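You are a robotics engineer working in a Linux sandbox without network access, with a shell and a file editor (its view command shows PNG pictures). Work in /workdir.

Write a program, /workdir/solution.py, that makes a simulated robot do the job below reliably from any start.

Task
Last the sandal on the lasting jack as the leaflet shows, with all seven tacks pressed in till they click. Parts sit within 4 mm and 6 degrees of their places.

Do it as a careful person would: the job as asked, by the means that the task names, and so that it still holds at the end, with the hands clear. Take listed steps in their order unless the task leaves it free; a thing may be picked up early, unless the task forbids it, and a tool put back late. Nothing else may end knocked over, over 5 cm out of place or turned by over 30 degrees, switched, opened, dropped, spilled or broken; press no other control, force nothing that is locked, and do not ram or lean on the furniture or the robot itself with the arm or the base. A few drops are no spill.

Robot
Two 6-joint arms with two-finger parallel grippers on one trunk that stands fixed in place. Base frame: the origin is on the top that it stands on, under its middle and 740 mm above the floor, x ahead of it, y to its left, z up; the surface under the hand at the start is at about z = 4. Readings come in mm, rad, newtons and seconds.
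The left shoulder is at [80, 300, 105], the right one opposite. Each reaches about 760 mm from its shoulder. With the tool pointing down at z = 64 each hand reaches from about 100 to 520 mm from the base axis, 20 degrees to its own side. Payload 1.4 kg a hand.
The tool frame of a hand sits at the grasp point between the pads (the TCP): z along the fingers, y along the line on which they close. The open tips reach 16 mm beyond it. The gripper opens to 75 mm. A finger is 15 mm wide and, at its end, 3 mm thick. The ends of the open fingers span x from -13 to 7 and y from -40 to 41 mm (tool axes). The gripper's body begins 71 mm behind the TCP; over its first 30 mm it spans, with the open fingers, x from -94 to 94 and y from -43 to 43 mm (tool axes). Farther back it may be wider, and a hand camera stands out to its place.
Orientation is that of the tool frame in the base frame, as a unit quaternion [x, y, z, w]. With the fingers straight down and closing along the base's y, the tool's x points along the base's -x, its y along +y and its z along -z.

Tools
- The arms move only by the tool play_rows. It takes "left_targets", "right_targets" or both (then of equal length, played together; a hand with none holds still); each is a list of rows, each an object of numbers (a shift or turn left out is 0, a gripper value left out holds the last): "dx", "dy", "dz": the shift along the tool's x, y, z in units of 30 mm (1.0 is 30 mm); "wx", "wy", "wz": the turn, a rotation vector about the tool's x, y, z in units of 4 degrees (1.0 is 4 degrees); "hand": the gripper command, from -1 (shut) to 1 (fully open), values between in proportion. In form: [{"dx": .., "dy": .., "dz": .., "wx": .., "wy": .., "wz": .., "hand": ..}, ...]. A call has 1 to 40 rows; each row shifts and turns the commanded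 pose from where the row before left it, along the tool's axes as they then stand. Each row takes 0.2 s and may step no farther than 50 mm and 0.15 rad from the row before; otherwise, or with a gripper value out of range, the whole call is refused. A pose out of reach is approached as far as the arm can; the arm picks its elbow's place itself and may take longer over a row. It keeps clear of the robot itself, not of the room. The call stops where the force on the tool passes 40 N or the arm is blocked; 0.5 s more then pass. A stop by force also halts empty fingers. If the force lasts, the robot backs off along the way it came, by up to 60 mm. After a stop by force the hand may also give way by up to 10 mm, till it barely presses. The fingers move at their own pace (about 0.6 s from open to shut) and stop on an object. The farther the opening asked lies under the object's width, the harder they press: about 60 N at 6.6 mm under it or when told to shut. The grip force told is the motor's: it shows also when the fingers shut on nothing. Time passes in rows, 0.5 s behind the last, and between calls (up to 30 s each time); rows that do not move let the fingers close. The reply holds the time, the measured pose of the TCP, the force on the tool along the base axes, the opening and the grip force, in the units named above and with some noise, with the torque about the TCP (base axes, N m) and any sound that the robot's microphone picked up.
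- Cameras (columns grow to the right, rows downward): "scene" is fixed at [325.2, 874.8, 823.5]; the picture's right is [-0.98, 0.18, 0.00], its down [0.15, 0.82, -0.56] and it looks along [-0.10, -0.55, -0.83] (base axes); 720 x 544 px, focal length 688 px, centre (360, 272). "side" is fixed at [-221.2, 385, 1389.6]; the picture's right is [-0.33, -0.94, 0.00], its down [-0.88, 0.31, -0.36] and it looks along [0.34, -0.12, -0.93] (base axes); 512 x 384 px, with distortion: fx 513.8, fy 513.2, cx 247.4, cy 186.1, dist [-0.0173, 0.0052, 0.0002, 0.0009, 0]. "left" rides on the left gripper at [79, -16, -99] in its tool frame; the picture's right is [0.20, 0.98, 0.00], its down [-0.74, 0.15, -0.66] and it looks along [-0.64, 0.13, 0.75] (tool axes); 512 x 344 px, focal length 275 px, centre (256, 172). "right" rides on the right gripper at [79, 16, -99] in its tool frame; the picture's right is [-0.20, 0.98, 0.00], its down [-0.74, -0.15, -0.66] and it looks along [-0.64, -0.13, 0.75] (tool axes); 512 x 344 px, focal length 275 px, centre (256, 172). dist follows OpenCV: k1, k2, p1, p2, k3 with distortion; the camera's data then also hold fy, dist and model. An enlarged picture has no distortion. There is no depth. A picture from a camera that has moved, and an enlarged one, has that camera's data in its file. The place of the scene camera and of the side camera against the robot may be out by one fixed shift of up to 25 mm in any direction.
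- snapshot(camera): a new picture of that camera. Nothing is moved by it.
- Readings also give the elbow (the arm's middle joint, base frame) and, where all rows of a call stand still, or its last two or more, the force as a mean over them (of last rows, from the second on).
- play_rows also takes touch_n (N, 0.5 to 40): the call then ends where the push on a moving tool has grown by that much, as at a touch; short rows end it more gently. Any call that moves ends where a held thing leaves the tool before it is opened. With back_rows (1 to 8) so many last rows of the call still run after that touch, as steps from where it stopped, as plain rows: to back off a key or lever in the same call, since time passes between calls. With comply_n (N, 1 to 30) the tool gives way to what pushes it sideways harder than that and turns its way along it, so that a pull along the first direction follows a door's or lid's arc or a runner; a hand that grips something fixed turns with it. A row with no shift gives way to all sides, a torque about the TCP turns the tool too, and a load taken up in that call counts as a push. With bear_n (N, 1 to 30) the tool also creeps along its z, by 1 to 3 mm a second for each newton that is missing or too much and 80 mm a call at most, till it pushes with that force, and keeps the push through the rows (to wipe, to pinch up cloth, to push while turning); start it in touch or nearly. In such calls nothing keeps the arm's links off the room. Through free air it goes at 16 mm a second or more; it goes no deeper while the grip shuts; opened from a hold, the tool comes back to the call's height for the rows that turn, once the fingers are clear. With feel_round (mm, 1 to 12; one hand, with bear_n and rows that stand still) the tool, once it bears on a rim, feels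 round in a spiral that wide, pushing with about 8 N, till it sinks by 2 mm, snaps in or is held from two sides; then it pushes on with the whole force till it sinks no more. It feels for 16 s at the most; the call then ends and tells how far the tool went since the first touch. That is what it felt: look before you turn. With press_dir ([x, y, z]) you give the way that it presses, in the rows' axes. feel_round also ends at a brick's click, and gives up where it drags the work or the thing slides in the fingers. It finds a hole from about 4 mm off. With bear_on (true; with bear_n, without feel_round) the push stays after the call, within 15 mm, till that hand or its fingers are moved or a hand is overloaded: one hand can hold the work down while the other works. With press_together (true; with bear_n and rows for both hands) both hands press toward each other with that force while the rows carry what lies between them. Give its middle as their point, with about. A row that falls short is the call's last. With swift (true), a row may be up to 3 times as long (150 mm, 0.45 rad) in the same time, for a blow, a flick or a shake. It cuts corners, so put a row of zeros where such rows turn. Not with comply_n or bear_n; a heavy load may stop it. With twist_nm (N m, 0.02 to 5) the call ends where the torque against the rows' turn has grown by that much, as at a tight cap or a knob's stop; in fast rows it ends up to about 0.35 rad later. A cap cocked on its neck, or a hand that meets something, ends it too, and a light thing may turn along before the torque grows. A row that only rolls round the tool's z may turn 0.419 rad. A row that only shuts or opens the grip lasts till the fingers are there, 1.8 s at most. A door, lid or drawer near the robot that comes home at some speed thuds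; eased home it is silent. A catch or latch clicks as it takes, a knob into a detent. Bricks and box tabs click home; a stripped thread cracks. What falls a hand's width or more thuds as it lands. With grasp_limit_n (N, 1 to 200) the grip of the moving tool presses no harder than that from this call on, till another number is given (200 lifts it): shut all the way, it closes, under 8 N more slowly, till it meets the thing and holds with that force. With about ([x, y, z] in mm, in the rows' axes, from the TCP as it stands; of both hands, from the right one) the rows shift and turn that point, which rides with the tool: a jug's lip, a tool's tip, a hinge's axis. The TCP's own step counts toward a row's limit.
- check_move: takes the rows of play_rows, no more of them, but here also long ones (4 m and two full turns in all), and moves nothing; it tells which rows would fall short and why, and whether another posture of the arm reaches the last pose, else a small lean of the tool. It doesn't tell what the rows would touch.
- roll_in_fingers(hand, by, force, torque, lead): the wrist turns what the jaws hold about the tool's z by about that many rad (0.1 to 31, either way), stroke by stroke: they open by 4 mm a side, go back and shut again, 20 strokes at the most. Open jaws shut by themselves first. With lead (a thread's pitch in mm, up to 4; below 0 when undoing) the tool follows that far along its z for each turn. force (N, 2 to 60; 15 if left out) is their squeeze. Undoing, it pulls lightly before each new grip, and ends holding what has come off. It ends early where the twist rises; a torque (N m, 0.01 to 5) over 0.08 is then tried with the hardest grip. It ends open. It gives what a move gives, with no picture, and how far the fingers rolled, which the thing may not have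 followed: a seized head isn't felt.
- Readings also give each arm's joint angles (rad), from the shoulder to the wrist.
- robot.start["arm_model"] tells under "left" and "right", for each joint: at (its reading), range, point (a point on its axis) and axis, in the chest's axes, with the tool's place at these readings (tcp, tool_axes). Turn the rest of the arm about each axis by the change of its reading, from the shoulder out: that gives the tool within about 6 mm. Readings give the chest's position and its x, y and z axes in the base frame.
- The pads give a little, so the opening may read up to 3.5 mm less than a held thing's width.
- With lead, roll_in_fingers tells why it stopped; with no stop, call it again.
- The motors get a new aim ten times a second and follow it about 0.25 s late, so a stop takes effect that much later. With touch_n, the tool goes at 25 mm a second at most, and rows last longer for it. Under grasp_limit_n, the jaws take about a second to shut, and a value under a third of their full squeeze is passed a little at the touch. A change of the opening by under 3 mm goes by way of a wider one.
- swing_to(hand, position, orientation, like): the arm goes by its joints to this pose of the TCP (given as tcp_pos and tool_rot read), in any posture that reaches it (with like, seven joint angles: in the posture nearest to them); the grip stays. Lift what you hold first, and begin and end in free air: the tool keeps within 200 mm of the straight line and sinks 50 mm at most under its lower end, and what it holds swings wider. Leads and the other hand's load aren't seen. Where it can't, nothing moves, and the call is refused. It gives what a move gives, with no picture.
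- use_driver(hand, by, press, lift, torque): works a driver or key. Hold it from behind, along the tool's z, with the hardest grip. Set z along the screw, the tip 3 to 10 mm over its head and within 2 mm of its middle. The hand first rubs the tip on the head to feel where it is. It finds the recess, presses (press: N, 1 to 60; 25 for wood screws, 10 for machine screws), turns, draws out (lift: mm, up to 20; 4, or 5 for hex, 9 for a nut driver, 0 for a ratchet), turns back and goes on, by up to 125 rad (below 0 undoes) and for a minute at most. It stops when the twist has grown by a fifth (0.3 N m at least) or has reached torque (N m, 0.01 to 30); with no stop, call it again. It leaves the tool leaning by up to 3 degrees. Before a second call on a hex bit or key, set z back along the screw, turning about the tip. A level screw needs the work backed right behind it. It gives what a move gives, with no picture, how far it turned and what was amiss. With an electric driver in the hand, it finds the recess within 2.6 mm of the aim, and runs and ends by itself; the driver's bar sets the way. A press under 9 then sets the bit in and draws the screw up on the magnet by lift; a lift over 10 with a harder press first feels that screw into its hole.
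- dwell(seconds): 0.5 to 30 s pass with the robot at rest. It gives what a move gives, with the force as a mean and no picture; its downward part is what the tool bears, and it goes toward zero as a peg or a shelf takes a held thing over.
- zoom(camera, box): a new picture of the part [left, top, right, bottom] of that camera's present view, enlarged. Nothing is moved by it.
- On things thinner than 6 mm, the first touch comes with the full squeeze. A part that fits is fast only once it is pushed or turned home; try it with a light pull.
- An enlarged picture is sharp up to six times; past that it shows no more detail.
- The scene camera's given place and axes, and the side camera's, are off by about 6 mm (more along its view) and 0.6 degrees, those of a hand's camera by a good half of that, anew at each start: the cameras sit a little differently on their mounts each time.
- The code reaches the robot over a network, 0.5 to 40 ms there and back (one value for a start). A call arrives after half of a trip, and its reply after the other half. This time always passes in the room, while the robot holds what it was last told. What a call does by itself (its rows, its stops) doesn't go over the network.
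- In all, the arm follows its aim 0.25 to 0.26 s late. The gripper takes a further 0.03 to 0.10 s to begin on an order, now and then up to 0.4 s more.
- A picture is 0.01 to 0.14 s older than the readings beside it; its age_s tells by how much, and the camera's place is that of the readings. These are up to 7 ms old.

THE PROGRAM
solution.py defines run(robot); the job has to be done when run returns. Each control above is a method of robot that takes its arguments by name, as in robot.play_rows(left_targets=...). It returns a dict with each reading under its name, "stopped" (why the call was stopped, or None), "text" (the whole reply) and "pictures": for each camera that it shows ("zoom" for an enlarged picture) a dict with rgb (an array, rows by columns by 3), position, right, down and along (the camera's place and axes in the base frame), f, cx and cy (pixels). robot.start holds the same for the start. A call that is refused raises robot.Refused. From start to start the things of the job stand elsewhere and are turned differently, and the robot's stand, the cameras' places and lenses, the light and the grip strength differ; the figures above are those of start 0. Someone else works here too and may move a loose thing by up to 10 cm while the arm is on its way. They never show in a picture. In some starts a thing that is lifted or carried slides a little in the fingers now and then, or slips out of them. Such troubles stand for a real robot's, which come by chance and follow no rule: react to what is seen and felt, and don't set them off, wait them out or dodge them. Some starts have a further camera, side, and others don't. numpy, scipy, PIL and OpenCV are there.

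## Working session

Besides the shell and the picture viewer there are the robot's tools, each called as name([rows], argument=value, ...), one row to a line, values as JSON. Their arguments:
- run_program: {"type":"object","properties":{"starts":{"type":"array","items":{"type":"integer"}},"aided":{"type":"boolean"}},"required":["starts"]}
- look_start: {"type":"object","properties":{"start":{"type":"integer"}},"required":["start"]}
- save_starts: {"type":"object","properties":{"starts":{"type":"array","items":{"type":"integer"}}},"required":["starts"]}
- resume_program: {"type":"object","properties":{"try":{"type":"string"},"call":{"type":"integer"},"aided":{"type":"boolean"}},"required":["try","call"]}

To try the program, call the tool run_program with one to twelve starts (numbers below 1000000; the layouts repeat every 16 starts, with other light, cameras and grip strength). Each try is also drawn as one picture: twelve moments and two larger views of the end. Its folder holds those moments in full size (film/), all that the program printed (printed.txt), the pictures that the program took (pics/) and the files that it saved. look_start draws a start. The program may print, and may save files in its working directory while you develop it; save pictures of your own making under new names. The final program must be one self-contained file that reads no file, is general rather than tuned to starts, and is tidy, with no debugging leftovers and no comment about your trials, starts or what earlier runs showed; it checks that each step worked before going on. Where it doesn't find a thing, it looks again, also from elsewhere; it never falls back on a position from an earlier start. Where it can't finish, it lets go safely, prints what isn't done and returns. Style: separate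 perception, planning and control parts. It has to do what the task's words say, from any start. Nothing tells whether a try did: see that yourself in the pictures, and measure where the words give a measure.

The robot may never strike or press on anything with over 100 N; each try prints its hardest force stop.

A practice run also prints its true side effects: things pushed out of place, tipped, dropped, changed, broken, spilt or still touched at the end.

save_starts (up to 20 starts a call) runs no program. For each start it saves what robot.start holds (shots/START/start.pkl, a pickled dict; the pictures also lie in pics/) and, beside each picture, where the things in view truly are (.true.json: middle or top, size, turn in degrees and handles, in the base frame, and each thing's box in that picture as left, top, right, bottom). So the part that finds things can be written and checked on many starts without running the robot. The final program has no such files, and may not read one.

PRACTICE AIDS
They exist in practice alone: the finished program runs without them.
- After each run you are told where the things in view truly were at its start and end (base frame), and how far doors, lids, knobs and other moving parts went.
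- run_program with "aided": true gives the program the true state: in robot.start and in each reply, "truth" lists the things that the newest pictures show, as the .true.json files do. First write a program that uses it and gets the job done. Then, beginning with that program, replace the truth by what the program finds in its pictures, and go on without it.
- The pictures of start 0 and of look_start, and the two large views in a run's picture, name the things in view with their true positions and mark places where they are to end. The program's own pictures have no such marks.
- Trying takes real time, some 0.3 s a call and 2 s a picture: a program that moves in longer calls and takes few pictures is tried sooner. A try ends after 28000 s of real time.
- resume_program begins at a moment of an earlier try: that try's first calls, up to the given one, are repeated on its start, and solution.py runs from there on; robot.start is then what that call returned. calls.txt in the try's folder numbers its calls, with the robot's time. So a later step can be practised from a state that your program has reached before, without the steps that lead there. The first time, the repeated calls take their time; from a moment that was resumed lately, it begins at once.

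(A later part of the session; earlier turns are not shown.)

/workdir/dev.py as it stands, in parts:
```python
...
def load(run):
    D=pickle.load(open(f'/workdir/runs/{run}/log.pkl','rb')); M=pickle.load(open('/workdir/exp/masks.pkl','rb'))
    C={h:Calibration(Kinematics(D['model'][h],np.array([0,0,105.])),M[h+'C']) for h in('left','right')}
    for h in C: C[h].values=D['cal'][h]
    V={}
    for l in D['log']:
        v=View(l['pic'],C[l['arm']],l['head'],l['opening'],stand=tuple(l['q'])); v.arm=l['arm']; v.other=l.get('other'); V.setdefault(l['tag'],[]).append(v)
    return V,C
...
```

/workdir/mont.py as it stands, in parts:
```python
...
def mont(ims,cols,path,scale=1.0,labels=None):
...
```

```bash
cd /workdir; cat exp/base.py exp/e3.py exp/e4.py truth.py mont.py; ls runs/*; ls start0 start0/pics shots/0 shots/0/pics
```

```text
import pickle, time
class XArm:
    def __init__(s, robot, name, log):
        s.r, s.n, s.log = robot, name, log
        s.k = Kinematics(robot.start["arm_model"][name], np.array([0,0,105.]))
        s.take(robot.start); s.cmd = s.T.copy()
    def take(s, r):
        s.last=r
        s.q = np.array(r[s.n+"_joint angles"])[Kinematics.JOINTS]
        s.T = pose(r[s.n+"_tcp_pos"], Rotation.from_quat(r[s.n+"_tool_rot"]).as_matrix())
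    def rows(s, poses):
        out=[]
        for P in poses:
            D = inv(s.cmd) @ P; w = rotvec(D)/(4*DEG); d = D[:3,3]/30
            out.append(dict(dx=d[0],dy=d[1],dz=d[2],wx=w[0],wy=w[1],wz=w[2])); s.cmd = P
        return [{k:float(v) for k,v in r.items()} for r in out]
    def play(s, rows, **kw):
        for i in range(0,len(rows),40):
            r = s.r.play_rows(**{s.n+"_targets":rows[i:i+40]}, **kw); s.take(r)
            if r['stopped']: print('STOP',r['stopped'])
            if 'short' in r['text']: print([l for l in r['text'].split('\n') if 'short' in l])
        return r
    def joints(s, q, hand=None):
        q0 = s.k.inverse(s.cmd)
        P = s.k.forward(q0+np.linspace(0,1,50)[:,None]*(q-q0))
        g = np.array([gap(a,b) for a,b in zip(P[:-1],P[1:])])
        n = int(max(g[:,0].max()*49/48, g[:,1].max()*49/0.145))+1
        rows = s.rows(list(s.k.forward(q0+np.linspace(0,1,n+1)[1:,None]*(q-q0))))
        if hand is not None: rows[0]['hand']=hand
        return s.play(rows)
    def line(s, T, step=45, hand=None, **kw):
        d,a = gap(s.cmd,T); n=int(max(d/step,a/0.14))+1
        A=s.cmd.copy()
        rows=s.rows([blend(A,T,(i+1)/n) for i in range(n)])
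        if hand is not None: rows[0]['hand']=hand
        return s.play(rows, **kw)
    def shot(s, tag, box=None, cam=None):
        cam=cam or s.n
        r = s.r.snapshot(camera=cam) if box is None else s.r.zoom(camera=cam, box=[float(b) for b in box])
        p = r['pictures'][cam if box is None else 'zoom']
        s.log.append(dict(tag=tag, arm=s.n, cam=cam, q=s.q.copy(), T=s.T.copy(), cmd=s.cmd.copy(), pic=p, opening=s.last[s.n+'_opening'], truth=r.get('truth')))
        return p
def campose(p):
    return pose(p['position'], Rotation.from_matrix(np.column_stack([p['right'],p['down'],p['along']])).as_matrix())

import os
LOG=open('log.txt','w')
def say(*a): print(*a,file=LOG,flush=True)
GP=np.array([[0,y,16] for y in(-40,40)]+[[x,y,z] for x in(-94,0,100) for y in(-60,60) for z in(-71,-115)]+[[-44+x,y,z] for x in(-45,45) for y in(-45,45) for z in(-150,-215)])
def run(robot):
    M=pickle.load(open('/workdir/exp/masks.pkl','rb'))
    log=[]; t0=time.time()
    A={h:XArm(robot,h,log) for h in ('left','right')}
    C={h:Calibration(A[h].k,M[h+'C']) for h in A}
    park=np.array([-0.5,0.1,1.4,1.0,1.57,0])
    for h in A: A[h].joints(park)
    V=[]
    def go(a,q,**kw):
        q0=a.q.copy(); a.joints(q,**kw); a.head=np.sign(a.q-q0)
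    def shot(a,tag,box=None):
        p=a.shot(tag,box); log[-1]['head']=a.head; return View(p,C[a.n],a.head,75)
    for h in A:
        for q in M['q'][h]: go(A[h],q); V.append(shot(A[h],'v'))
        A[h].joints(park)
    say(calibrate(V,lambda v:M['left' if v.calibration is C['left'] else 'right']))
    th=robot.start['truth']
    th=th['things'] if isinstance(th,dict) else th
    get=lambda n:[np.array(t['centre']) for t in th if n in t['name']]
    last=get('last')[0]; ins=get('insole')[0]
    on_stand=abs(last[2]-56)<2
    tacks=sorted(get('tack'),key=lambda p:np.linalg.norm(p-[200,100,0]))
    if on_stand: jobs=[('jack',np.array([275,40,55.]),85,12),('last',last,120,10),('heel',get('heel piece')[0],38,12),('shank',get('shank')[0],38,3),('tack',tacks[0],16,5)]
    elif last[1]>250: jobs=[('last',last,120,16),('toe',get('toe band')[0],48,10),('stand',np.array([423,165,25.]),70,4)]
    else: jobs=[('vamp',get('vamp')[0],48,14),('toe',get('toe band')[0],48,12),('heel',get('heel piece')[0],38,8),('last',last,120,8)]
    def floor(G): return np.where(np.minimum(np.hypot(G[...,0]-last[0],G[...,1]-last[1])-40,np.hypot(G[...,0]-275,G[...,1]-40))<110,128,78)
    rng=np.random.default_rng(2)
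    cur=None
    for name,c,rad,n in jobs:
        cands=[]
        for h in A:
            a=A[h]; N=40000
            dirs=unit(rng.normal(size=(N,3))); dirs[:,2]=abs(dirs[:,2]); dist=rng.uniform(130+rad,230+1.2*rad,N)
            aim=unit(np.c_[rng.uniform(-.35,.35,N),rng.uniform(-.55,-.2,N),np.ones(N)])
            def fr(z,y):
                x=unit(np.cross(y,z)); return np.stack([x,np.cross(z,x),z],-1)
            cam=np.tile(np.eye(4),(N,1,1)); cam[:,:3,:3]=fr(-dirs,rng.normal(size=(N,3)))@np.swapaxes(fr(aim,Y),1,2); cam[:,:3,3]=c+dirs*dist[:,None]
            T=cam@inv(C[h].mount()); q=C[h].joints(T); ok=a.k.margin(q)>0.08; q,T,cam=q[ok],T[ok],cam[ok]
            d=np.einsum('nji,nj->ni',cam[:,:3,:3],c-cam[:,:3,3]); dist=np.linalg.norm(d,axis=1)
            u,v=d[:,0]/d[:,2],d[:,1]/d[:,2]
            G=np.einsum('nij,kj->nki',T[:,:3,:3],GP)+T[:,None,:3,3]
            ok=(d[:,2]>0)&(abs(u)<0.35)&(v>-0.6+rad/dist*0.8)&(v<-0.17-min(rad,60)/dist*0.6)&(dist<230+1.2*rad)&((G[:,:,2]-floor(G)).min(1)>0)&((G[:,:,0]-0.25*G[:,:,2]).max(1)<500)&(np.hypot(G[:,:,0],G[:,:,1]).min(1)>120)&(G[:,:,0].min(1)>-20)
            ok&=np.hypot(G[:,:,0]-60,abs(G[:,:,1])-300).min(1)>120
            for i in np.where(ok)[0]: cands.append((h,q[i],unit(cam[i,:3,3]-c)))
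        say(name,len(cands))
        if not cands: continue
        D=np.array([x[2] for x in cands]); pick=[int(D[:,2].argmax())]
        while len(pick)<min(n,len(D)): pick.append(int((D@D[pick].T).max(1).argmin()))
        for h in sorted(A,key=lambda h:h!=cur):
            qs=[cands[i][1] for i in pick if cands[i][0]==h]; a=A[h]
            if qs and cur not in(None,h): A[cur].joints(np.r_[A[cur].q[0],park[1:]]); A[cur].joints(park)
            while qs:
                cur=h; q=qs.pop(int(np.argmin([np.abs(q-a.q).max() for q in qs])))
                def low(q0,q1):
                    T=a.k.forward(q0+np.linspace(0,1,20)[:,None]*(q1-q0)); G=np.einsum('nij,kj->nki',T[:,:3,:3],GP)+T[:,None,:3,3]
                    return (G[:,:,2]-floor(G)).min()<-8 or (G[:,:,0]-0.25*G[:,:,2]).max()>510 or np.hypot(G[:,:,0],G[:,:,1]).min()<110
                if low(a.q,q):
                    mid=(a.q+q)/2; mid[1:4]=[-0.05,1.25,0.9]
                    if low(a.q,mid) or low(mid,q): say('skip'); continue
                    a.joints(mid)
                go(a,q); v=shot(a,'v2')
                uv=v.project(c)+0.5; r=275*rad/np.linalg.norm(v.pose[:3,3]-c)*1.15
                r=max(r,29); shot(a,name,[max(uv[0]-r*1.49,0),max(uv[1]-r,0),min(uv[0]+r*1.49,512),min(uv[1]+r,344)])
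        say(name,time.time()-t0)
    A[cur].joints(np.r_[A[cur].q[0],park[1:]]); A[cur].joints(park)
    if on_stand:
        a,b=A['left'],A['right']
        go(a,C['left'].joints(frame_zy([330,130,240],[0.8,0,-0.6],Y)))
        ctr=apply(C['left'].tool(a.q),[-20,0,-50])
        N=20000; dirs=unit(rng.normal(size=(N,3))*[.15,0,.15]+[0,-1,0.1]); aim=unit(np.c_[rng.uniform(-.2,.2,N),rng.uniform(-.38,-.34,N),np.ones(N)])
        cam=np.tile(np.eye(4),(N,1,1)); cam[:,:3,:3]=fr(-dirs,rng.normal(size=(N,3)))@np.swapaxes(fr(aim,Y),1,2); cam[:,:3,3]=ctr+dirs*400
        T=cam@inv(C['right'].mount()); q=C['right'].joints(T); G=np.einsum('nij,kj->nki',T[:,:3,:3],GP)+T[:,None,:3,3]
        sc=np.where((G[:,:,2].min(1)>140)&(G[:,:,0].max(1)<540),b.k.margin(q),-9); say('view',sc.max())
        go(b,q[sc.argmax()]); q0=a.q.copy()
        for hand in (1,-1):
          for r in np.array([-1.57,-0.8,0,0.8,1.57])*hand:
            q0[5]=r; go(a,q0,hand=hand); a.play([{}]); Tl=C['left'].tool(a.q)
            v=shot(b,'g'); log[-1]['other']=Tl
            for pt,rad in (([-10,0,-50],100),([-5,0,-15],45)):
                uv=v.project(apply(Tl,pt))+0.5; r=275*rad/400
                shot(b,'gz',[max(uv[0]-r*1.49,0),max(uv[1]-r,0),min(uv[0]+r*1.49,512),min(uv[1]+r,344)]); log[-1]['other']=Tl
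    pickle.dump(dict(log=log,cal={h:C[h].values for h in C},model=robot.start['arm_model']),open('log.pkl','wb'))

LOG=open('log.txt','w')
def say(*a): print(*a,file=LOG,flush=True)
def run(robot):
    log=[]; a=XArm(robot,'left',log); R=[]
    def rec(tag):
        r=a.last; R.append(dict(tag=tag,t=r['time'],q=a.q.copy(),T=a.T.copy(),cmd=a.cmd.copy(),f=np.array(r['left_ft_force']),text=r['text']))
    XArm(robot,'right',log).joints(np.array([-0.5,0.1,1.4,1.0,1.57,0]))
    a.joints(np.array([0,0.1,1.4,1.0,1.57,0]))
    T0=frame_zy([290,60,220],[0.35,-0.35,-0.87],[0.7,0.7,0])
    a.joints(a.k.inverse(T0)); rec('fast')
    for i in range(4): a.play([{}]); rec('wait')
    a.take(robot.dwell(seconds=10)); rec('dwell')
    for ax in (0,2):
        for d,n in((1,7),(-1,10),(0.3,8)):
            for i in range(n): a.play(a.rows([shifted(a.cmd,np.eye(3)[ax]*d)])); rec('step%d'%ax)
    rng=np.random.default_rng(0)
    for mode in('ease','ease3','plain'):
      for i in range(14):
        T=T0@twist(rng.normal(size=6)*[15,15,15,.06,.06,.06]); A=a.cmd.copy()
        s={'ease':[.25,.55,.78,.9,.96,.99,1],'plain':[.25,.5,.75,1],'ease3':[.3,.6,.85,.97,1,1]}[mode]
        a.play(a.rows([blend(A,T,x) for x in s])); rec(mode)
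        if i<4: a.play([{}]); rec('wait')
    T1=frame_zy([330,300,60],[0,0,-1],Y)
    a.joints(a.k.inverse(shifted(T1,[0,0,70])),hand=-1); a.line(T1,step=15); rec('pre')
    for tn in(3,6,12):
        a.line(shifted(T1,[0,0,-55]),step=3,touch_n=tn); rec('touch%d'%tn)
        a.play([{},{}]); rec('after')
        a.play([{'dz':-5/30},{},{}]); rec('up5')
        a.play([{'dz':-15/30},{},{}]); rec('up15')
        a.cmd=a.T.copy(); a.line(T1,step=15); rec('back')
    a.line(shifted(T1,[0,0,-30]),step=10); rec('near')
    for bn in(3,10,20):
        a.play([{}]*8,bear_n=bn); rec('bear%d'%bn)
        a.play([{},{}]); rec('after')
        a.play([{'dz':-8/30},{},{}]); rec('up8')
    a.play([{'dz':-1},{'dz':-1}])
    pickle.dump(dict(R=R,model=robot.start['arm_model']),open('log.pkl','wb'))
import json,glob
def truth(s):
    T={}
    best=[]
    for f in glob.glob(f'shots/{s}/pics/000_*.true.json'):
        t=json.load(open(f))['things']
        if len(t)>len(best): best=t
    return best
if __name__=='__main__':
  for s in range(16):
    print('--',s)
    for t in truth(s):
        if t['name'] in('left slotted sole','padded heel pin','pegged heel'): continue
        print('  ',t['name'][:12],[int(x) for x in t['centre']],'y',int(t['yaw']),'t',t['tilt'],[int(x) for x in t['foot_top_z']], *[ (k,v) for k,v in t.items() if k not in('name','centre','yaw','tilt','foot_top_z','box','size')], end=';' if 'tack' in t['name'] else '\n')
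    print()
import numpy as np, cv2
from PIL import Image
def mont(ims,cols,path,scale=1.0,labels=None):
    h=max(i.shape[0] for i in ims); w=max(i.shape[1] for i in ims)
    rows=(len(ims)+cols-1)//cols
    M=np.zeros((rows*h,cols*w,3),np.uint8)
    for k,i in enumerate(ims):
        if i.ndim==2: i=np.dstack([i]*3)
        i=np.ascontiguousarray(i).copy()
        if labels is not None: cv2.putText(i,str(labels[k]),(4,16),0,0.55,(255,255,0),1)
        M[k//cols*h:k//cols*h+i.shape[0],k%cols*w:k%cols*w+i.shape[1]]=i
    if scale!=1: M=cv2.resize(M,None,fx=scale,fy=scale,interpolation=cv2.INTER_AREA)
    Image.fromarray(M).save(path)
runs/002_start13:
calls.txt
film.png
printed.txt
solution.py

runs/003_start13:
a.png
b.png
c.png
calls.txt
d.png
e.png
f.png
film.png
g.png
h.png
printed.txt
solution.py

runs/004_start6:
calls.txt
film.png
printed.txt
solution.py

runs/005_start22:
calls.txt
film.png
log.pkl
printed.txt
sfm.pkl
solution.py

runs/005_start6:
calls.txt
film.png
log.pkl
printed.txt
sfm.pkl
solution.py

runs/006_start12:
calls.txt
film.png
log.pkl
log.txt
printed.txt
solution.py

runs/006_start6:
calls.txt
film.png
log.txt
printed.txt
solution.py

runs/007_start10:
calls.txt
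film.png
log.pkl
log.txt
printed.txt
solution.py

runs/007_start12:
calls.txt
film.png
log.txt
printed.txt
solution.py

runs/007_start6:
calls.txt
film.png
log.txt
printed.txt
solution.py

runs/008_start22:
calls.txt
film.png
log.txt
printed.txt
solution.py

runs/008_start6:
calls.txt
film.png
log.txt
printed.txt
solution.py

runs/009_start22:
calls.txt
film
film.png
log.pkl
log.txt
pics
printed.txt
solution.py

runs/009_start6:
calls.txt
film
film.png
log.pkl
log.txt
pics
printed.txt
solution.py
shots/0:
pics
start.pkl

shots/0/pics:
000_left.json
000_left.png
000_left.true.json
000_right.json
000_right.png
000_right.true.json
000_scene.json
000_scene.png
000_scene.true.json
000_side.json
000_side.png
000_side.true.json

start0:
pics

start0/pics:
000_left.json
000_left.png
000_right.json
000_right.png
000_scene.json
000_scene.png
000_side.json
000_side.png
```

View /workdir/start0/pics/000_scene.png

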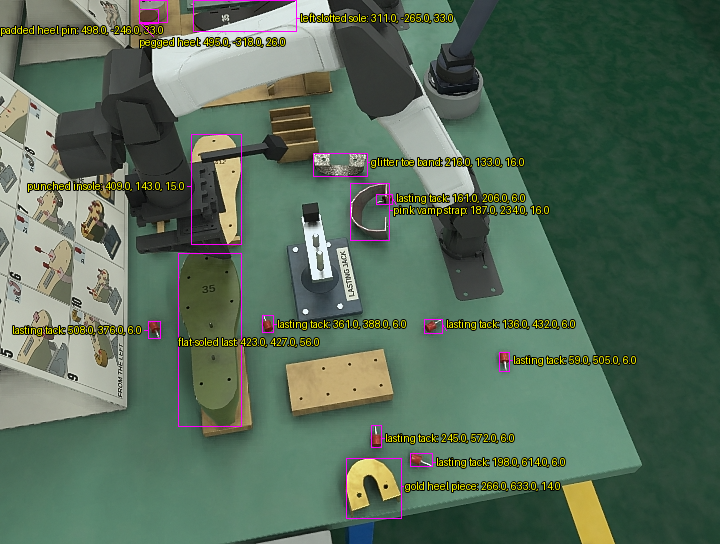

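```bash
cd /workdir; python - <<'E'
from mont import mont
from PIL import Image
import numpy as np
for k in range(2):
    ims=[np.array(Image.open(f'shots/{s}/pics/000_scene.png').convert('RGB')) for s in range(8*k,8*k+8)]
    mont(ims,3,f'pics/lay{k}.png',0.8,list(range(8*k,8*k+8)))
E
python truth.py; python -c "
import json;print(json.load(open('shots/3/pics/000_scene.true.json'))['things'][:3])"
```

```text
-- 0
   flat-soled l [423, 427, 56] y -90 t 0 [15, 97]
   punched inso [409, 143, 15] y -91 t 0 [14, 17]
   short shank [487, 153, 1] y 178 t 0 [0, 2]
   pink vamp st [187, 234, 16] y -170 t 79 [-5, 36]
   glitter toe  [216, 133, 16] y 78 t 13 [-5, 36]
   gold heel pi [266, 633, 14] y 97 t 0 [0, 29]
   lasting tack [245, 572, 6] y 172 t 90 [0, 12];   lasting tack [361, 388, 6] y -168 t 90 [0, 12];   lasting tack [136, 432, 6] y 115 t 90 [0, 12];   lasting tack [161, 206, 6] y -71 t 90 [-1, 13];   lasting tack [59, 505, 6] y -9 t 90 [0, 12];   lasting tack [508, 376, 6] y 19 t 90 [0, 12];   lasting tack [198, 614, 6] y 56 t 90 [0, 12];
-- 1
   flat-soled l [373, 177, 56] y -90 t 0 [15, 97]
   punched inso [367, -91, 15] y -92 t 0 [14, 17]
   short shank [256, -132, 1] y -35 t 0 [0, 2]
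   pink vamp st [276, -283, 20] y -86 t 24 [-10, 49]
   glitter toe  [283, 25, 21] y -164 t 17 [0, 42]
   gold heel pi [149, 357, 14] y -177 t 0 [0, 29]
   lasting tack [454, 202, 6] y 164 t 90 [0, 12];   lasting tack [129, 75, 6] y 5 t 90 [0, 12];   lasting tack [289, 177, 6] y 165 t 90 [0, 12];   lasting tack [220, 314, 6] y 106 t 90 [0, 12];   lasting tack [449, 153, 6] y 43 t 90 [0, 12];   lasting tack [91, 81, 6] y -156 t 90 [0, 12];   lasting tack [174, -73, 6] y -165 t 90 [0, 12];   jewel stud [388, -344, 22] y 0 t 0 [14, 30]
   tall silver  [420, -412, 34] y 0 t 0 [6, 61]
   low glitter  [474, -412, 25] y 0 t 0 [6, 44]

-- 2
   flat-soled l [423, 127, 56] y -90 t 0 [15, 97]
   punched inso [413, -143, 15] y -90 t 0 [14, 17]
   short shank [499, -163, 1] y -156 t 0 [0, 2]
   pink vamp st [367, 88, 17] y 22 t 78 [-6, 41]
   glitter toe  [125, -108, 16] y 66 t 13 [-5, 36]
   gold heel pi [145, 32, 14] y -105 t 0 [0, 29]
   lasting tack [346, -87, 6] y 18 t 90 [0, 12];   lasting tack [210, -99, 6] y 26 t 90 [0, 12];   lasting tack [181, 302, 6] y -167 t 90 [0, 12];   lasting tack [510, 169, 6] y -107 t 90 [0, 12];   lasting tack [518, -29, 6] y 117 t 90 [0, 12];   lasting tack [189, 106, 6] y 90 t 90 [0, 12];   lasting tack [332, 315, 6] y -172 t 90 [0, 12];   jewel stud [438, -394, 22] y 0 t 0 [14, 30]
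   bent shank [258, -372, 35] y 0 t 0 [17, 52]
   tall silver  [470, -462, 34] y 0 t 0 [6, 61]

-- 3
   flat-soled l [511, 134, 29] y -100 t 76 [-28, 86]
   punched inso [413, -143, 15] y -90 t 0 [14, 17]
   short shank [439, -190, 18] y -177 t 0 [17, 19]
   pink vamp st [169, -192, 12] y 23 t 90 [0, 24]
   glitter toe  [341, -93, 16] y -10 t 13 [-5, 36]
   gold heel pi [356, 270, 14] y -70 t 0 [0, 29]
   lasting tack [364, 32, 6] y -87 t 90 [0, 12];   lasting tack [102, 148, 6] y -72 t 90 [0, 12];   lasting tack [94, -86, 6] y 79 t 90 [0, 12];   lasting tack [164, 216, 6] y -109 t 90 [0, 12];   lasting tack [147, 112, 6] y -97 t 90 [0, 12];   lasting tack [284, -82, 6] y 96 t 90 [0, 12];   lasting tack [136, 15, 6] y -73 t 90 [0, 12];   jewel stud [438, -394, 22] y 0 t 0 [14, 30]
   bent shank [258, -372, 35] y 0 t 0 [17, 52]
   tall silver  [470, -462, 34] y 0 t 0 [6, 61]

-- 4
   flat-soled l [423, 227, 56] y -90 t 0 [15, 97]
   punched inso [413, -43, 15] y -90 t 0 [14, 17]
   short shank [477, -169, 1] y 68 t 0 [0, 2]
   pink vamp st [376, 207, 12] y 168 t 90 [0, 24]
   glitter toe  [171, -52, 16] y 126 t 13 [-5, 36]
   gold heel pi [146, 153, 14] y -95 t 0 [0, 29]
   lasting tack [247, 16, 6] y 0 t 90 [0, 12];   lasting tack [236, 89, 16] y 97 t 90 [9, 23];   lasting tack [330, 82, 6] y 168 t 90 [0, 12];   lasting tack [213, 412, 6] y -24 t 90 [0, 12];   lasting tack [344, 11, 6] y -160 t 90 [0, 12];   lasting tack [282, -8, 6] y -23 t 90 [0, 12];   lasting tack [180, 54, 6] y 60 t 90 [0, 12];   jewel stud [438, -294, 22] y 0 t 0 [14, 30]
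   tall silver  [470, -362, 34] y 0 t 0 [6, 61]
   left footbed [311, -354, 33] y 0 t 0 [10, 55]

-- 5
   flat-soled l [343, -10, 27] y -147 t 69 [-26, 80]
   punched inso [420, -148, 15] y -93 t 0 [14, 17]
   short shank [142, 38, 1] y -40 t 0 [0, 2]
   pink vamp st [90, -177, 31] y -44 t 1 [3, 58]
   glitter toe  [161, -131, 16] y 170 t 13 [-5, 36]
   gold heel pi [65, 136, 14] y 92 t 0 [0, 29]
   lasting tack [483, 277, 6] y 125 t 90 [0, 12];   lasting tack [350, 220, 6] y 27 t 90 [0, 12];   lasting tack [311, 299, 6] y -120 t 90 [0, 12];   lasting tack [456, 4, 6] y -24 t 90 [0, 12];   lasting tack [385, 211, 6] y -19 t 90 [0, 12];   lasting tack [248, -94, 6] y 112 t 90 [0, 12];   lasting tack [176, 97, 6] y 109 t 90 [0, 12];   jewel stud [438, -394, 22] y 0 t 0 [14, 30]
   bent shank [258, -372, 35] y 0 t 0 [17, 52]
   tall silver  [470, -462, 34] y 0 t 0 [6, 61]

-- 6
   flat-soled l [423, 127, 56] y -90 t 0 [15, 97]
   punched inso [413, -143, 15] y -90 t 0 [14, 17]
   short shank [333, -18, 1] y -94 t 0 [0, 2]
   pink vamp st [292, -116, 14] y 157 t 85 [-2, 29]
   glitter toe  [247, -94, 16] y -119 t 13 [-5, 36]
   gold heel pi [126, 201, 14] y -40 t 0 [0, 29]
   lasting tack [491, 29, 6] y -154 t 90 [0, 12];   lasting tack [175, 60, 6] y -174 t 90 [0, 12];   lasting tack [86, -80, 6] y -27 t 90 [0, 12];   lasting tack [348, 113, 6] y 103 t 90 [0, 12];   lasting tack [265, 315, 6] y 150 t 90 [0, 12];   lasting tack [464, 275, 6] y 139 t 90 [0, 12];   lasting tack [117, 114, 6] y -50 t 90 [0, 12];   jewel stud [438, -394, 22] y 0 t 0 [14, 30]
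   bent shank [258, -372, 35] y 0 t 0 [17, 52]
   tall silver  [470, -462, 34] y 0 t 0 [6, 61]

-- 7
   flat-soled l [458, -125, 28] y -108 t 53 [-48, 104]
   punched inso [402, -144, 15] y -89 t 0 [14, 16]
   short shank [428, -124, 16] y 180 t 28 [0, 33]
   pink vamp st [351, -193, 18] y 1 t 62 [-5, 42]
   glitter toe  [226, -153, 16] y -159 t 13 [-5, 36]
   gold heel pi [172, 26, 14] y 8 t 0 [0, 29]
   lasting tack [185, -72, 6] y -68 t 90 [0, 12];   lasting tack [177, -148, 6] y 22 t 90 [0, 12];   lasting tack [78, 112, 6] y 24 t 90 [0, 12];   lasting tack [450, 103, 6] y 68 t 90 [0, 12];   lasting tack [138, 264, 6] y -89 t 90 [0, 12];   lasting tack [410, 246, 6] y -102 t 90 [-1, 13];   lasting tack [379, 53, 6] y 88 t 90 [0, 12];   jewel stud [438, -394, 22] y 0 t 0 [14, 30]
   bent shank [258, -372, 35] y 0 t 0 [17, 52]
   tall silver  [470, -462, 34] y 0 t 0 [6, 61]

-- 8
   flat-soled l [470, 287, 27] y 4 t 23 [-56, 109]
   punched inso [413, -143, 15] y -90 t 0 [14, 17]
   short shank [444, -75, 14] y 54 t 28 [0, 27]
   pink vamp st [317, -123, 12] y 158 t 90 [0, 24]
   glitter toe  [124, -33, 16] y -111 t 13 [-5, 36]
   gold heel pi [175, 88, 14] y 71 t 0 [0, 29]
   lasting tack [377, 219, 6] y -88 t 90 [-1, 13];   lasting tack [376, 91, 6] y 20 t 90 [0, 12];   lasting tack [488, 50, 6] y -4 t 90 [0, 12];   lasting tack [193, 16, 6] y -10 t 90 [0, 12];   lasting tack [76, 110, 6] y 57 t 90 [0, 12];   lasting tack [360, 33, 6] y 72 t 90 [0, 12];   lasting tack [192, -76, 6] y -169 t 90 [0, 12];   jewel stud [438, -394, 22] y 0 t 0 [14, 30]
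   tall silver  [470, -462, 34] y 0 t 0 [6, 61]
   left footbed [311, -454, 33] y 0 t 0 [10, 55]

-- 9
   flat-soled l [423, 227, 56] y -90 t 0 [15, 97]
   punched inso [413, -43, 15] y -90 t 0 [14, 17]
   short shank [373, -71, 1] y 77 t 0 [0, 2]
   pink vamp st [201, -121, 12] y 7 t 90 [0, 24]
   glitter toe  [235, -21, 16] y -65 t 13 [-5, 36]
   gold heel pi [286, 378, 14] y 179 t 0 [0, 29]
   lasting tack [212, 385, 6] y 151 t 90 [0, 12];   lasting tack [342, 404, 6] y -155 t 90 [0, 12];   lasting tack [182, 82, 6] y -39 t 90 [0, 12];   lasting tack [93, 86, 6] y -135 t 90 [0, 12];   lasting tack [136, 154, 6] y -107 t 90 [0, 12];   jewel stud [438, -294, 22] y 0 t 0 [14, 30]
   tall silver  [470, -362, 34] y 0 t 0 [6, 61]
   left footbed [311, -354, 33] y 0 t 0 [10, 55]
   bent shank [258, -272, 35] y 0 t 0 [17, 52]
   low glitter  [524, -362, 25] y 0 t 0 [6, 44]

-- 10
   flat-soled l [273, 297, 27] y -165 t 23 [-56, 109]
   punched inso [413, -143, 15] y -90 t 0 [14, 17]
   short shank [416, -252, 18] y -117 t 0 [17, 19]
   pink vamp st [268, -119, 12] y -145 t 90 [0, 24]
   glitter toe  [159, -196, 16] y -24 t 13 [-5, 36]
   gold heel pi [161, 55, 14] y -26 t 0 [0, 29]
   lasting tack [518, 78, 6] y 51 t 90 [0, 12];   lasting tack [322, -81, 6] y 128 t 90 [0, 12];   lasting tack [246, 122, 6] y -115 t 90 [0, 12];   lasting tack [459, 151, 6] y 0 t 90 [-1, 13];   lasting tack [273, -135, 6] y 1 t 90 [0, 12];   lasting tack [404, 69, 6] y 139 t 90 [0, 12];   lasting tack [290, -68, 6] y -103 t 90 [-2, 14];   jewel stud [438, -394, 22] y 0 t 0 [14, 30]
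   bent shank [258, -372, 35] y 0 t 0 [17, 52]
   tall silver  [470, -462, 34] y 0 t 0 [6, 61]

-- 11
   flat-soled l [372, 384, 27] y 74 t 23 [-56, 109]
   punched inso [415, -154, 15] y -85 t 0 [14, 17]
   short shank [388, 162, 14] y -33 t 24 [0, 28]
   pink vamp st [361, -77, 18] y -2 t 68 [-5, 41]
   glitter toe  [123, -21, 16] y -52 t 13 [-5, 36]
   gold heel pi [159, 226, 14] y -6 t 0 [0, 29]
   lasting tack [235, -77, 6] y 22 t 90 [0, 12];   lasting tack [311, -175, 6] y -68 t 90 [0, 12];   lasting tack [392, 4, 6] y 23 t 90 [0, 12];   lasting tack [445, 51, 6] y -151 t 90 [0, 12];   lasting tack [523, -10, 6] y 175 t 90 [0, 12];   lasting tack [511, 145, 6] y -13 t 90 [0, 12];   lasting tack [181, -110, 6] y -142 t 90 [0, 12];   jewel stud [438, -394, 22] y 0 t 0 [14, 30]
   bent shank [258, -372, 35] y 0 t 0 [17, 52]
   tall silver  [470, -462, 34] y 0 t 0 [6, 61]

-- 12
   flat-soled l [535, 186, 29] y -105 t 76 [-28, 86]
   punched inso [413, -143, 15] y -90 t 0 [14, 17]
   short shank [420, 43, 1] y -17 t 0 [0, 2]
   pink vamp st [167, -79, 12] y -87 t 90 [0, 24]
   glitter toe  [193, 70, 16] y 94 t 13 [-5, 36]
   gold heel pi [314, 294, 14] y -119 t 0 [0, 29]
   lasting tack [254, -107, 6] y -147 t 90 [0, 12];   lasting tack [315, 130, 6] y -148 t 90 [0, 12];   lasting tack [385, 184, 13] y -143 t 180 [0, 26];   lasting tack [500, 0, 6] y 102 t 90 [0, 12];   lasting tack [224, 266, 13] y 53 t 180 [0, 26];   lasting tack [206, 310, 6] y 97 t 90 [-2, 14];   lasting tack [168, 211, 6] y -11 t 90 [0, 12];   jewel stud [438, -394, 22] y 0 t 0 [14, 30]
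   bent shank [258, -372, 35] y 0 t 0 [17, 52]
   tall silver  [470, -462, 34] y 0 t 0 [6, 61]

-- 13
   flat-soled l [423, 227, 56] y -90 t 0 [15, 97]
   punched inso [413, -43, 15] y -90 t 0 [14, 17]
   short shank [394, -112, 18] y -121 t 0 [17, 19]
   pink vamp st [181, 173, 15] y 13 t 82 [-4, 35]
   glitter toe  [335, -28, 16] y 9 t 13 [-5, 36]
   gold heel pi [433, 443, 14] y -43 t 0 [0, 29]
   lasting tack [113, 29, 6] y -13 t 90 [0, 12];   lasting tack [305, 397, 6] y -24 t 90 [0, 12];   lasting tack [112, 231, 6] y 132 t 90 [0, 12];   lasting tack [244, 406, 6] y 156 t 90 [0, 12];   lasting tack [357, 138, 6] y -14 t 90 [0, 12];   lasting tack [304, 341, 6] y -11 t 90 [0, 12];   lasting tack [197, 407, 6] y -54 t 90 [0, 12];   jewel stud [438, -294, 22] y 0 t 0 [14, 30]
   tall silver  [470, -362, 34] y 0 t 0 [6, 61]
   left footbed [311, -354, 33] y 0 t 0 [10, 55]

-- 14
   flat-soled l [485, 58, 27] y -85 t 23 [-56, 109]
   punched inso [413, -143, 15] y -90 t 0 [14, 17]
   short shank [436, -221, 18] y 112 t 0 [17, 19]
   pink vamp st [81, -166, 12] y 94 t 90 [0, 24]
   glitter toe  [322, -133, 16] y -51 t 13 [-5, 36]
   gold heel pi [132, 68, 14] y -3 t 0 [0, 29]
   lasting tack [328, 258, 6] y 78 t 90 [0, 12];   lasting tack [89, -48, 6] y -45 t 90 [0, 12];   lasting tack [137, 229, 6] y 16 t 90 [0, 12];   lasting tack [188, 66, 6] y 1 t 90 [0, 12];   lasting tack [372, 23, 6] y 176 t 90 [0, 12];   lasting tack [344, -60, 6] y 146 t 90 [0, 12];   lasting tack [149, -16, 6] y -112 t 90 [0, 12];   jewel stud [438, -394, 22] y 0 t 0 [14, 30]
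   bent shank [258, -372, 35] y 0 t 0 [17, 52]
   left footbed [311, -454, 33] y 0 t 0 [10, 55]

-- 15
   flat-soled l [509, 267, 29] y -90 t 76 [-28, 86]
   punched inso [410, -148, 15] y -91 t 0 [14, 17]
   short shank [394, -156, 18] y 171 t 0 [17, 19]
   pink vamp st [138, -115, 12] y -54 t 90 [0, 24]
   glitter toe  [424, -325, 16] y -119 t 13 [-5, 36]
   gold heel pi [159, 299, 14] y -114 t 0 [0, 29]
   lasting tack [287, 129, 6] y -139 t 90 [0, 12];   lasting tack [281, -158, 6] y 32 t 90 [0, 12];   lasting tack [460, 88, 6] y -164 t 90 [-2, 14];   lasting tack [397, 54, 6] y -7 t 90 [0, 12];   lasting tack [370, -10, 6] y 81 t 90 [0, 12];   lasting tack [465, 55, 6] y 101 t 90 [0, 12];   lasting tack [403, 95, 6] y 23 t 90 [-1, 13];   jewel stud [438, -394, 22] y 0 t 0 [14, 30]
   bent shank [258, -372, 35] y 0 t 0 [17, 52]
   tall silver  [470, -462, 34] y 0 t 0 [6, 61]

[{'name': 'flat-soled last', 'centre': [511.0, 134.0, 29.0], 'size': [226.0, 78.0, 82.0], 'yaw': -100.0, 'tilt': 76, 'foot_top_z': [-28.0, 86.0], 'box': [414, 223, 517, 290]}, {'name': 'punched insole', 'centre': [413.0, -143.0, 15.0], 'size': [226.0, 78.0, 2.0], 'yaw': -90.0, 'tilt': 0, 'foot_top_z': [14.0, 17.0], 'box': [484, 329, 625, 422]}, {'name': 'short shank', 'centre': [439.0, -190.0, 18.0], 'size': [64.0, 16.0, 2.0], 'yaw': -177.0, 'tilt': 0, 'foot_top_z': [17.0, 19.0], 'box': [568, 367, 607, 393]}]
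```

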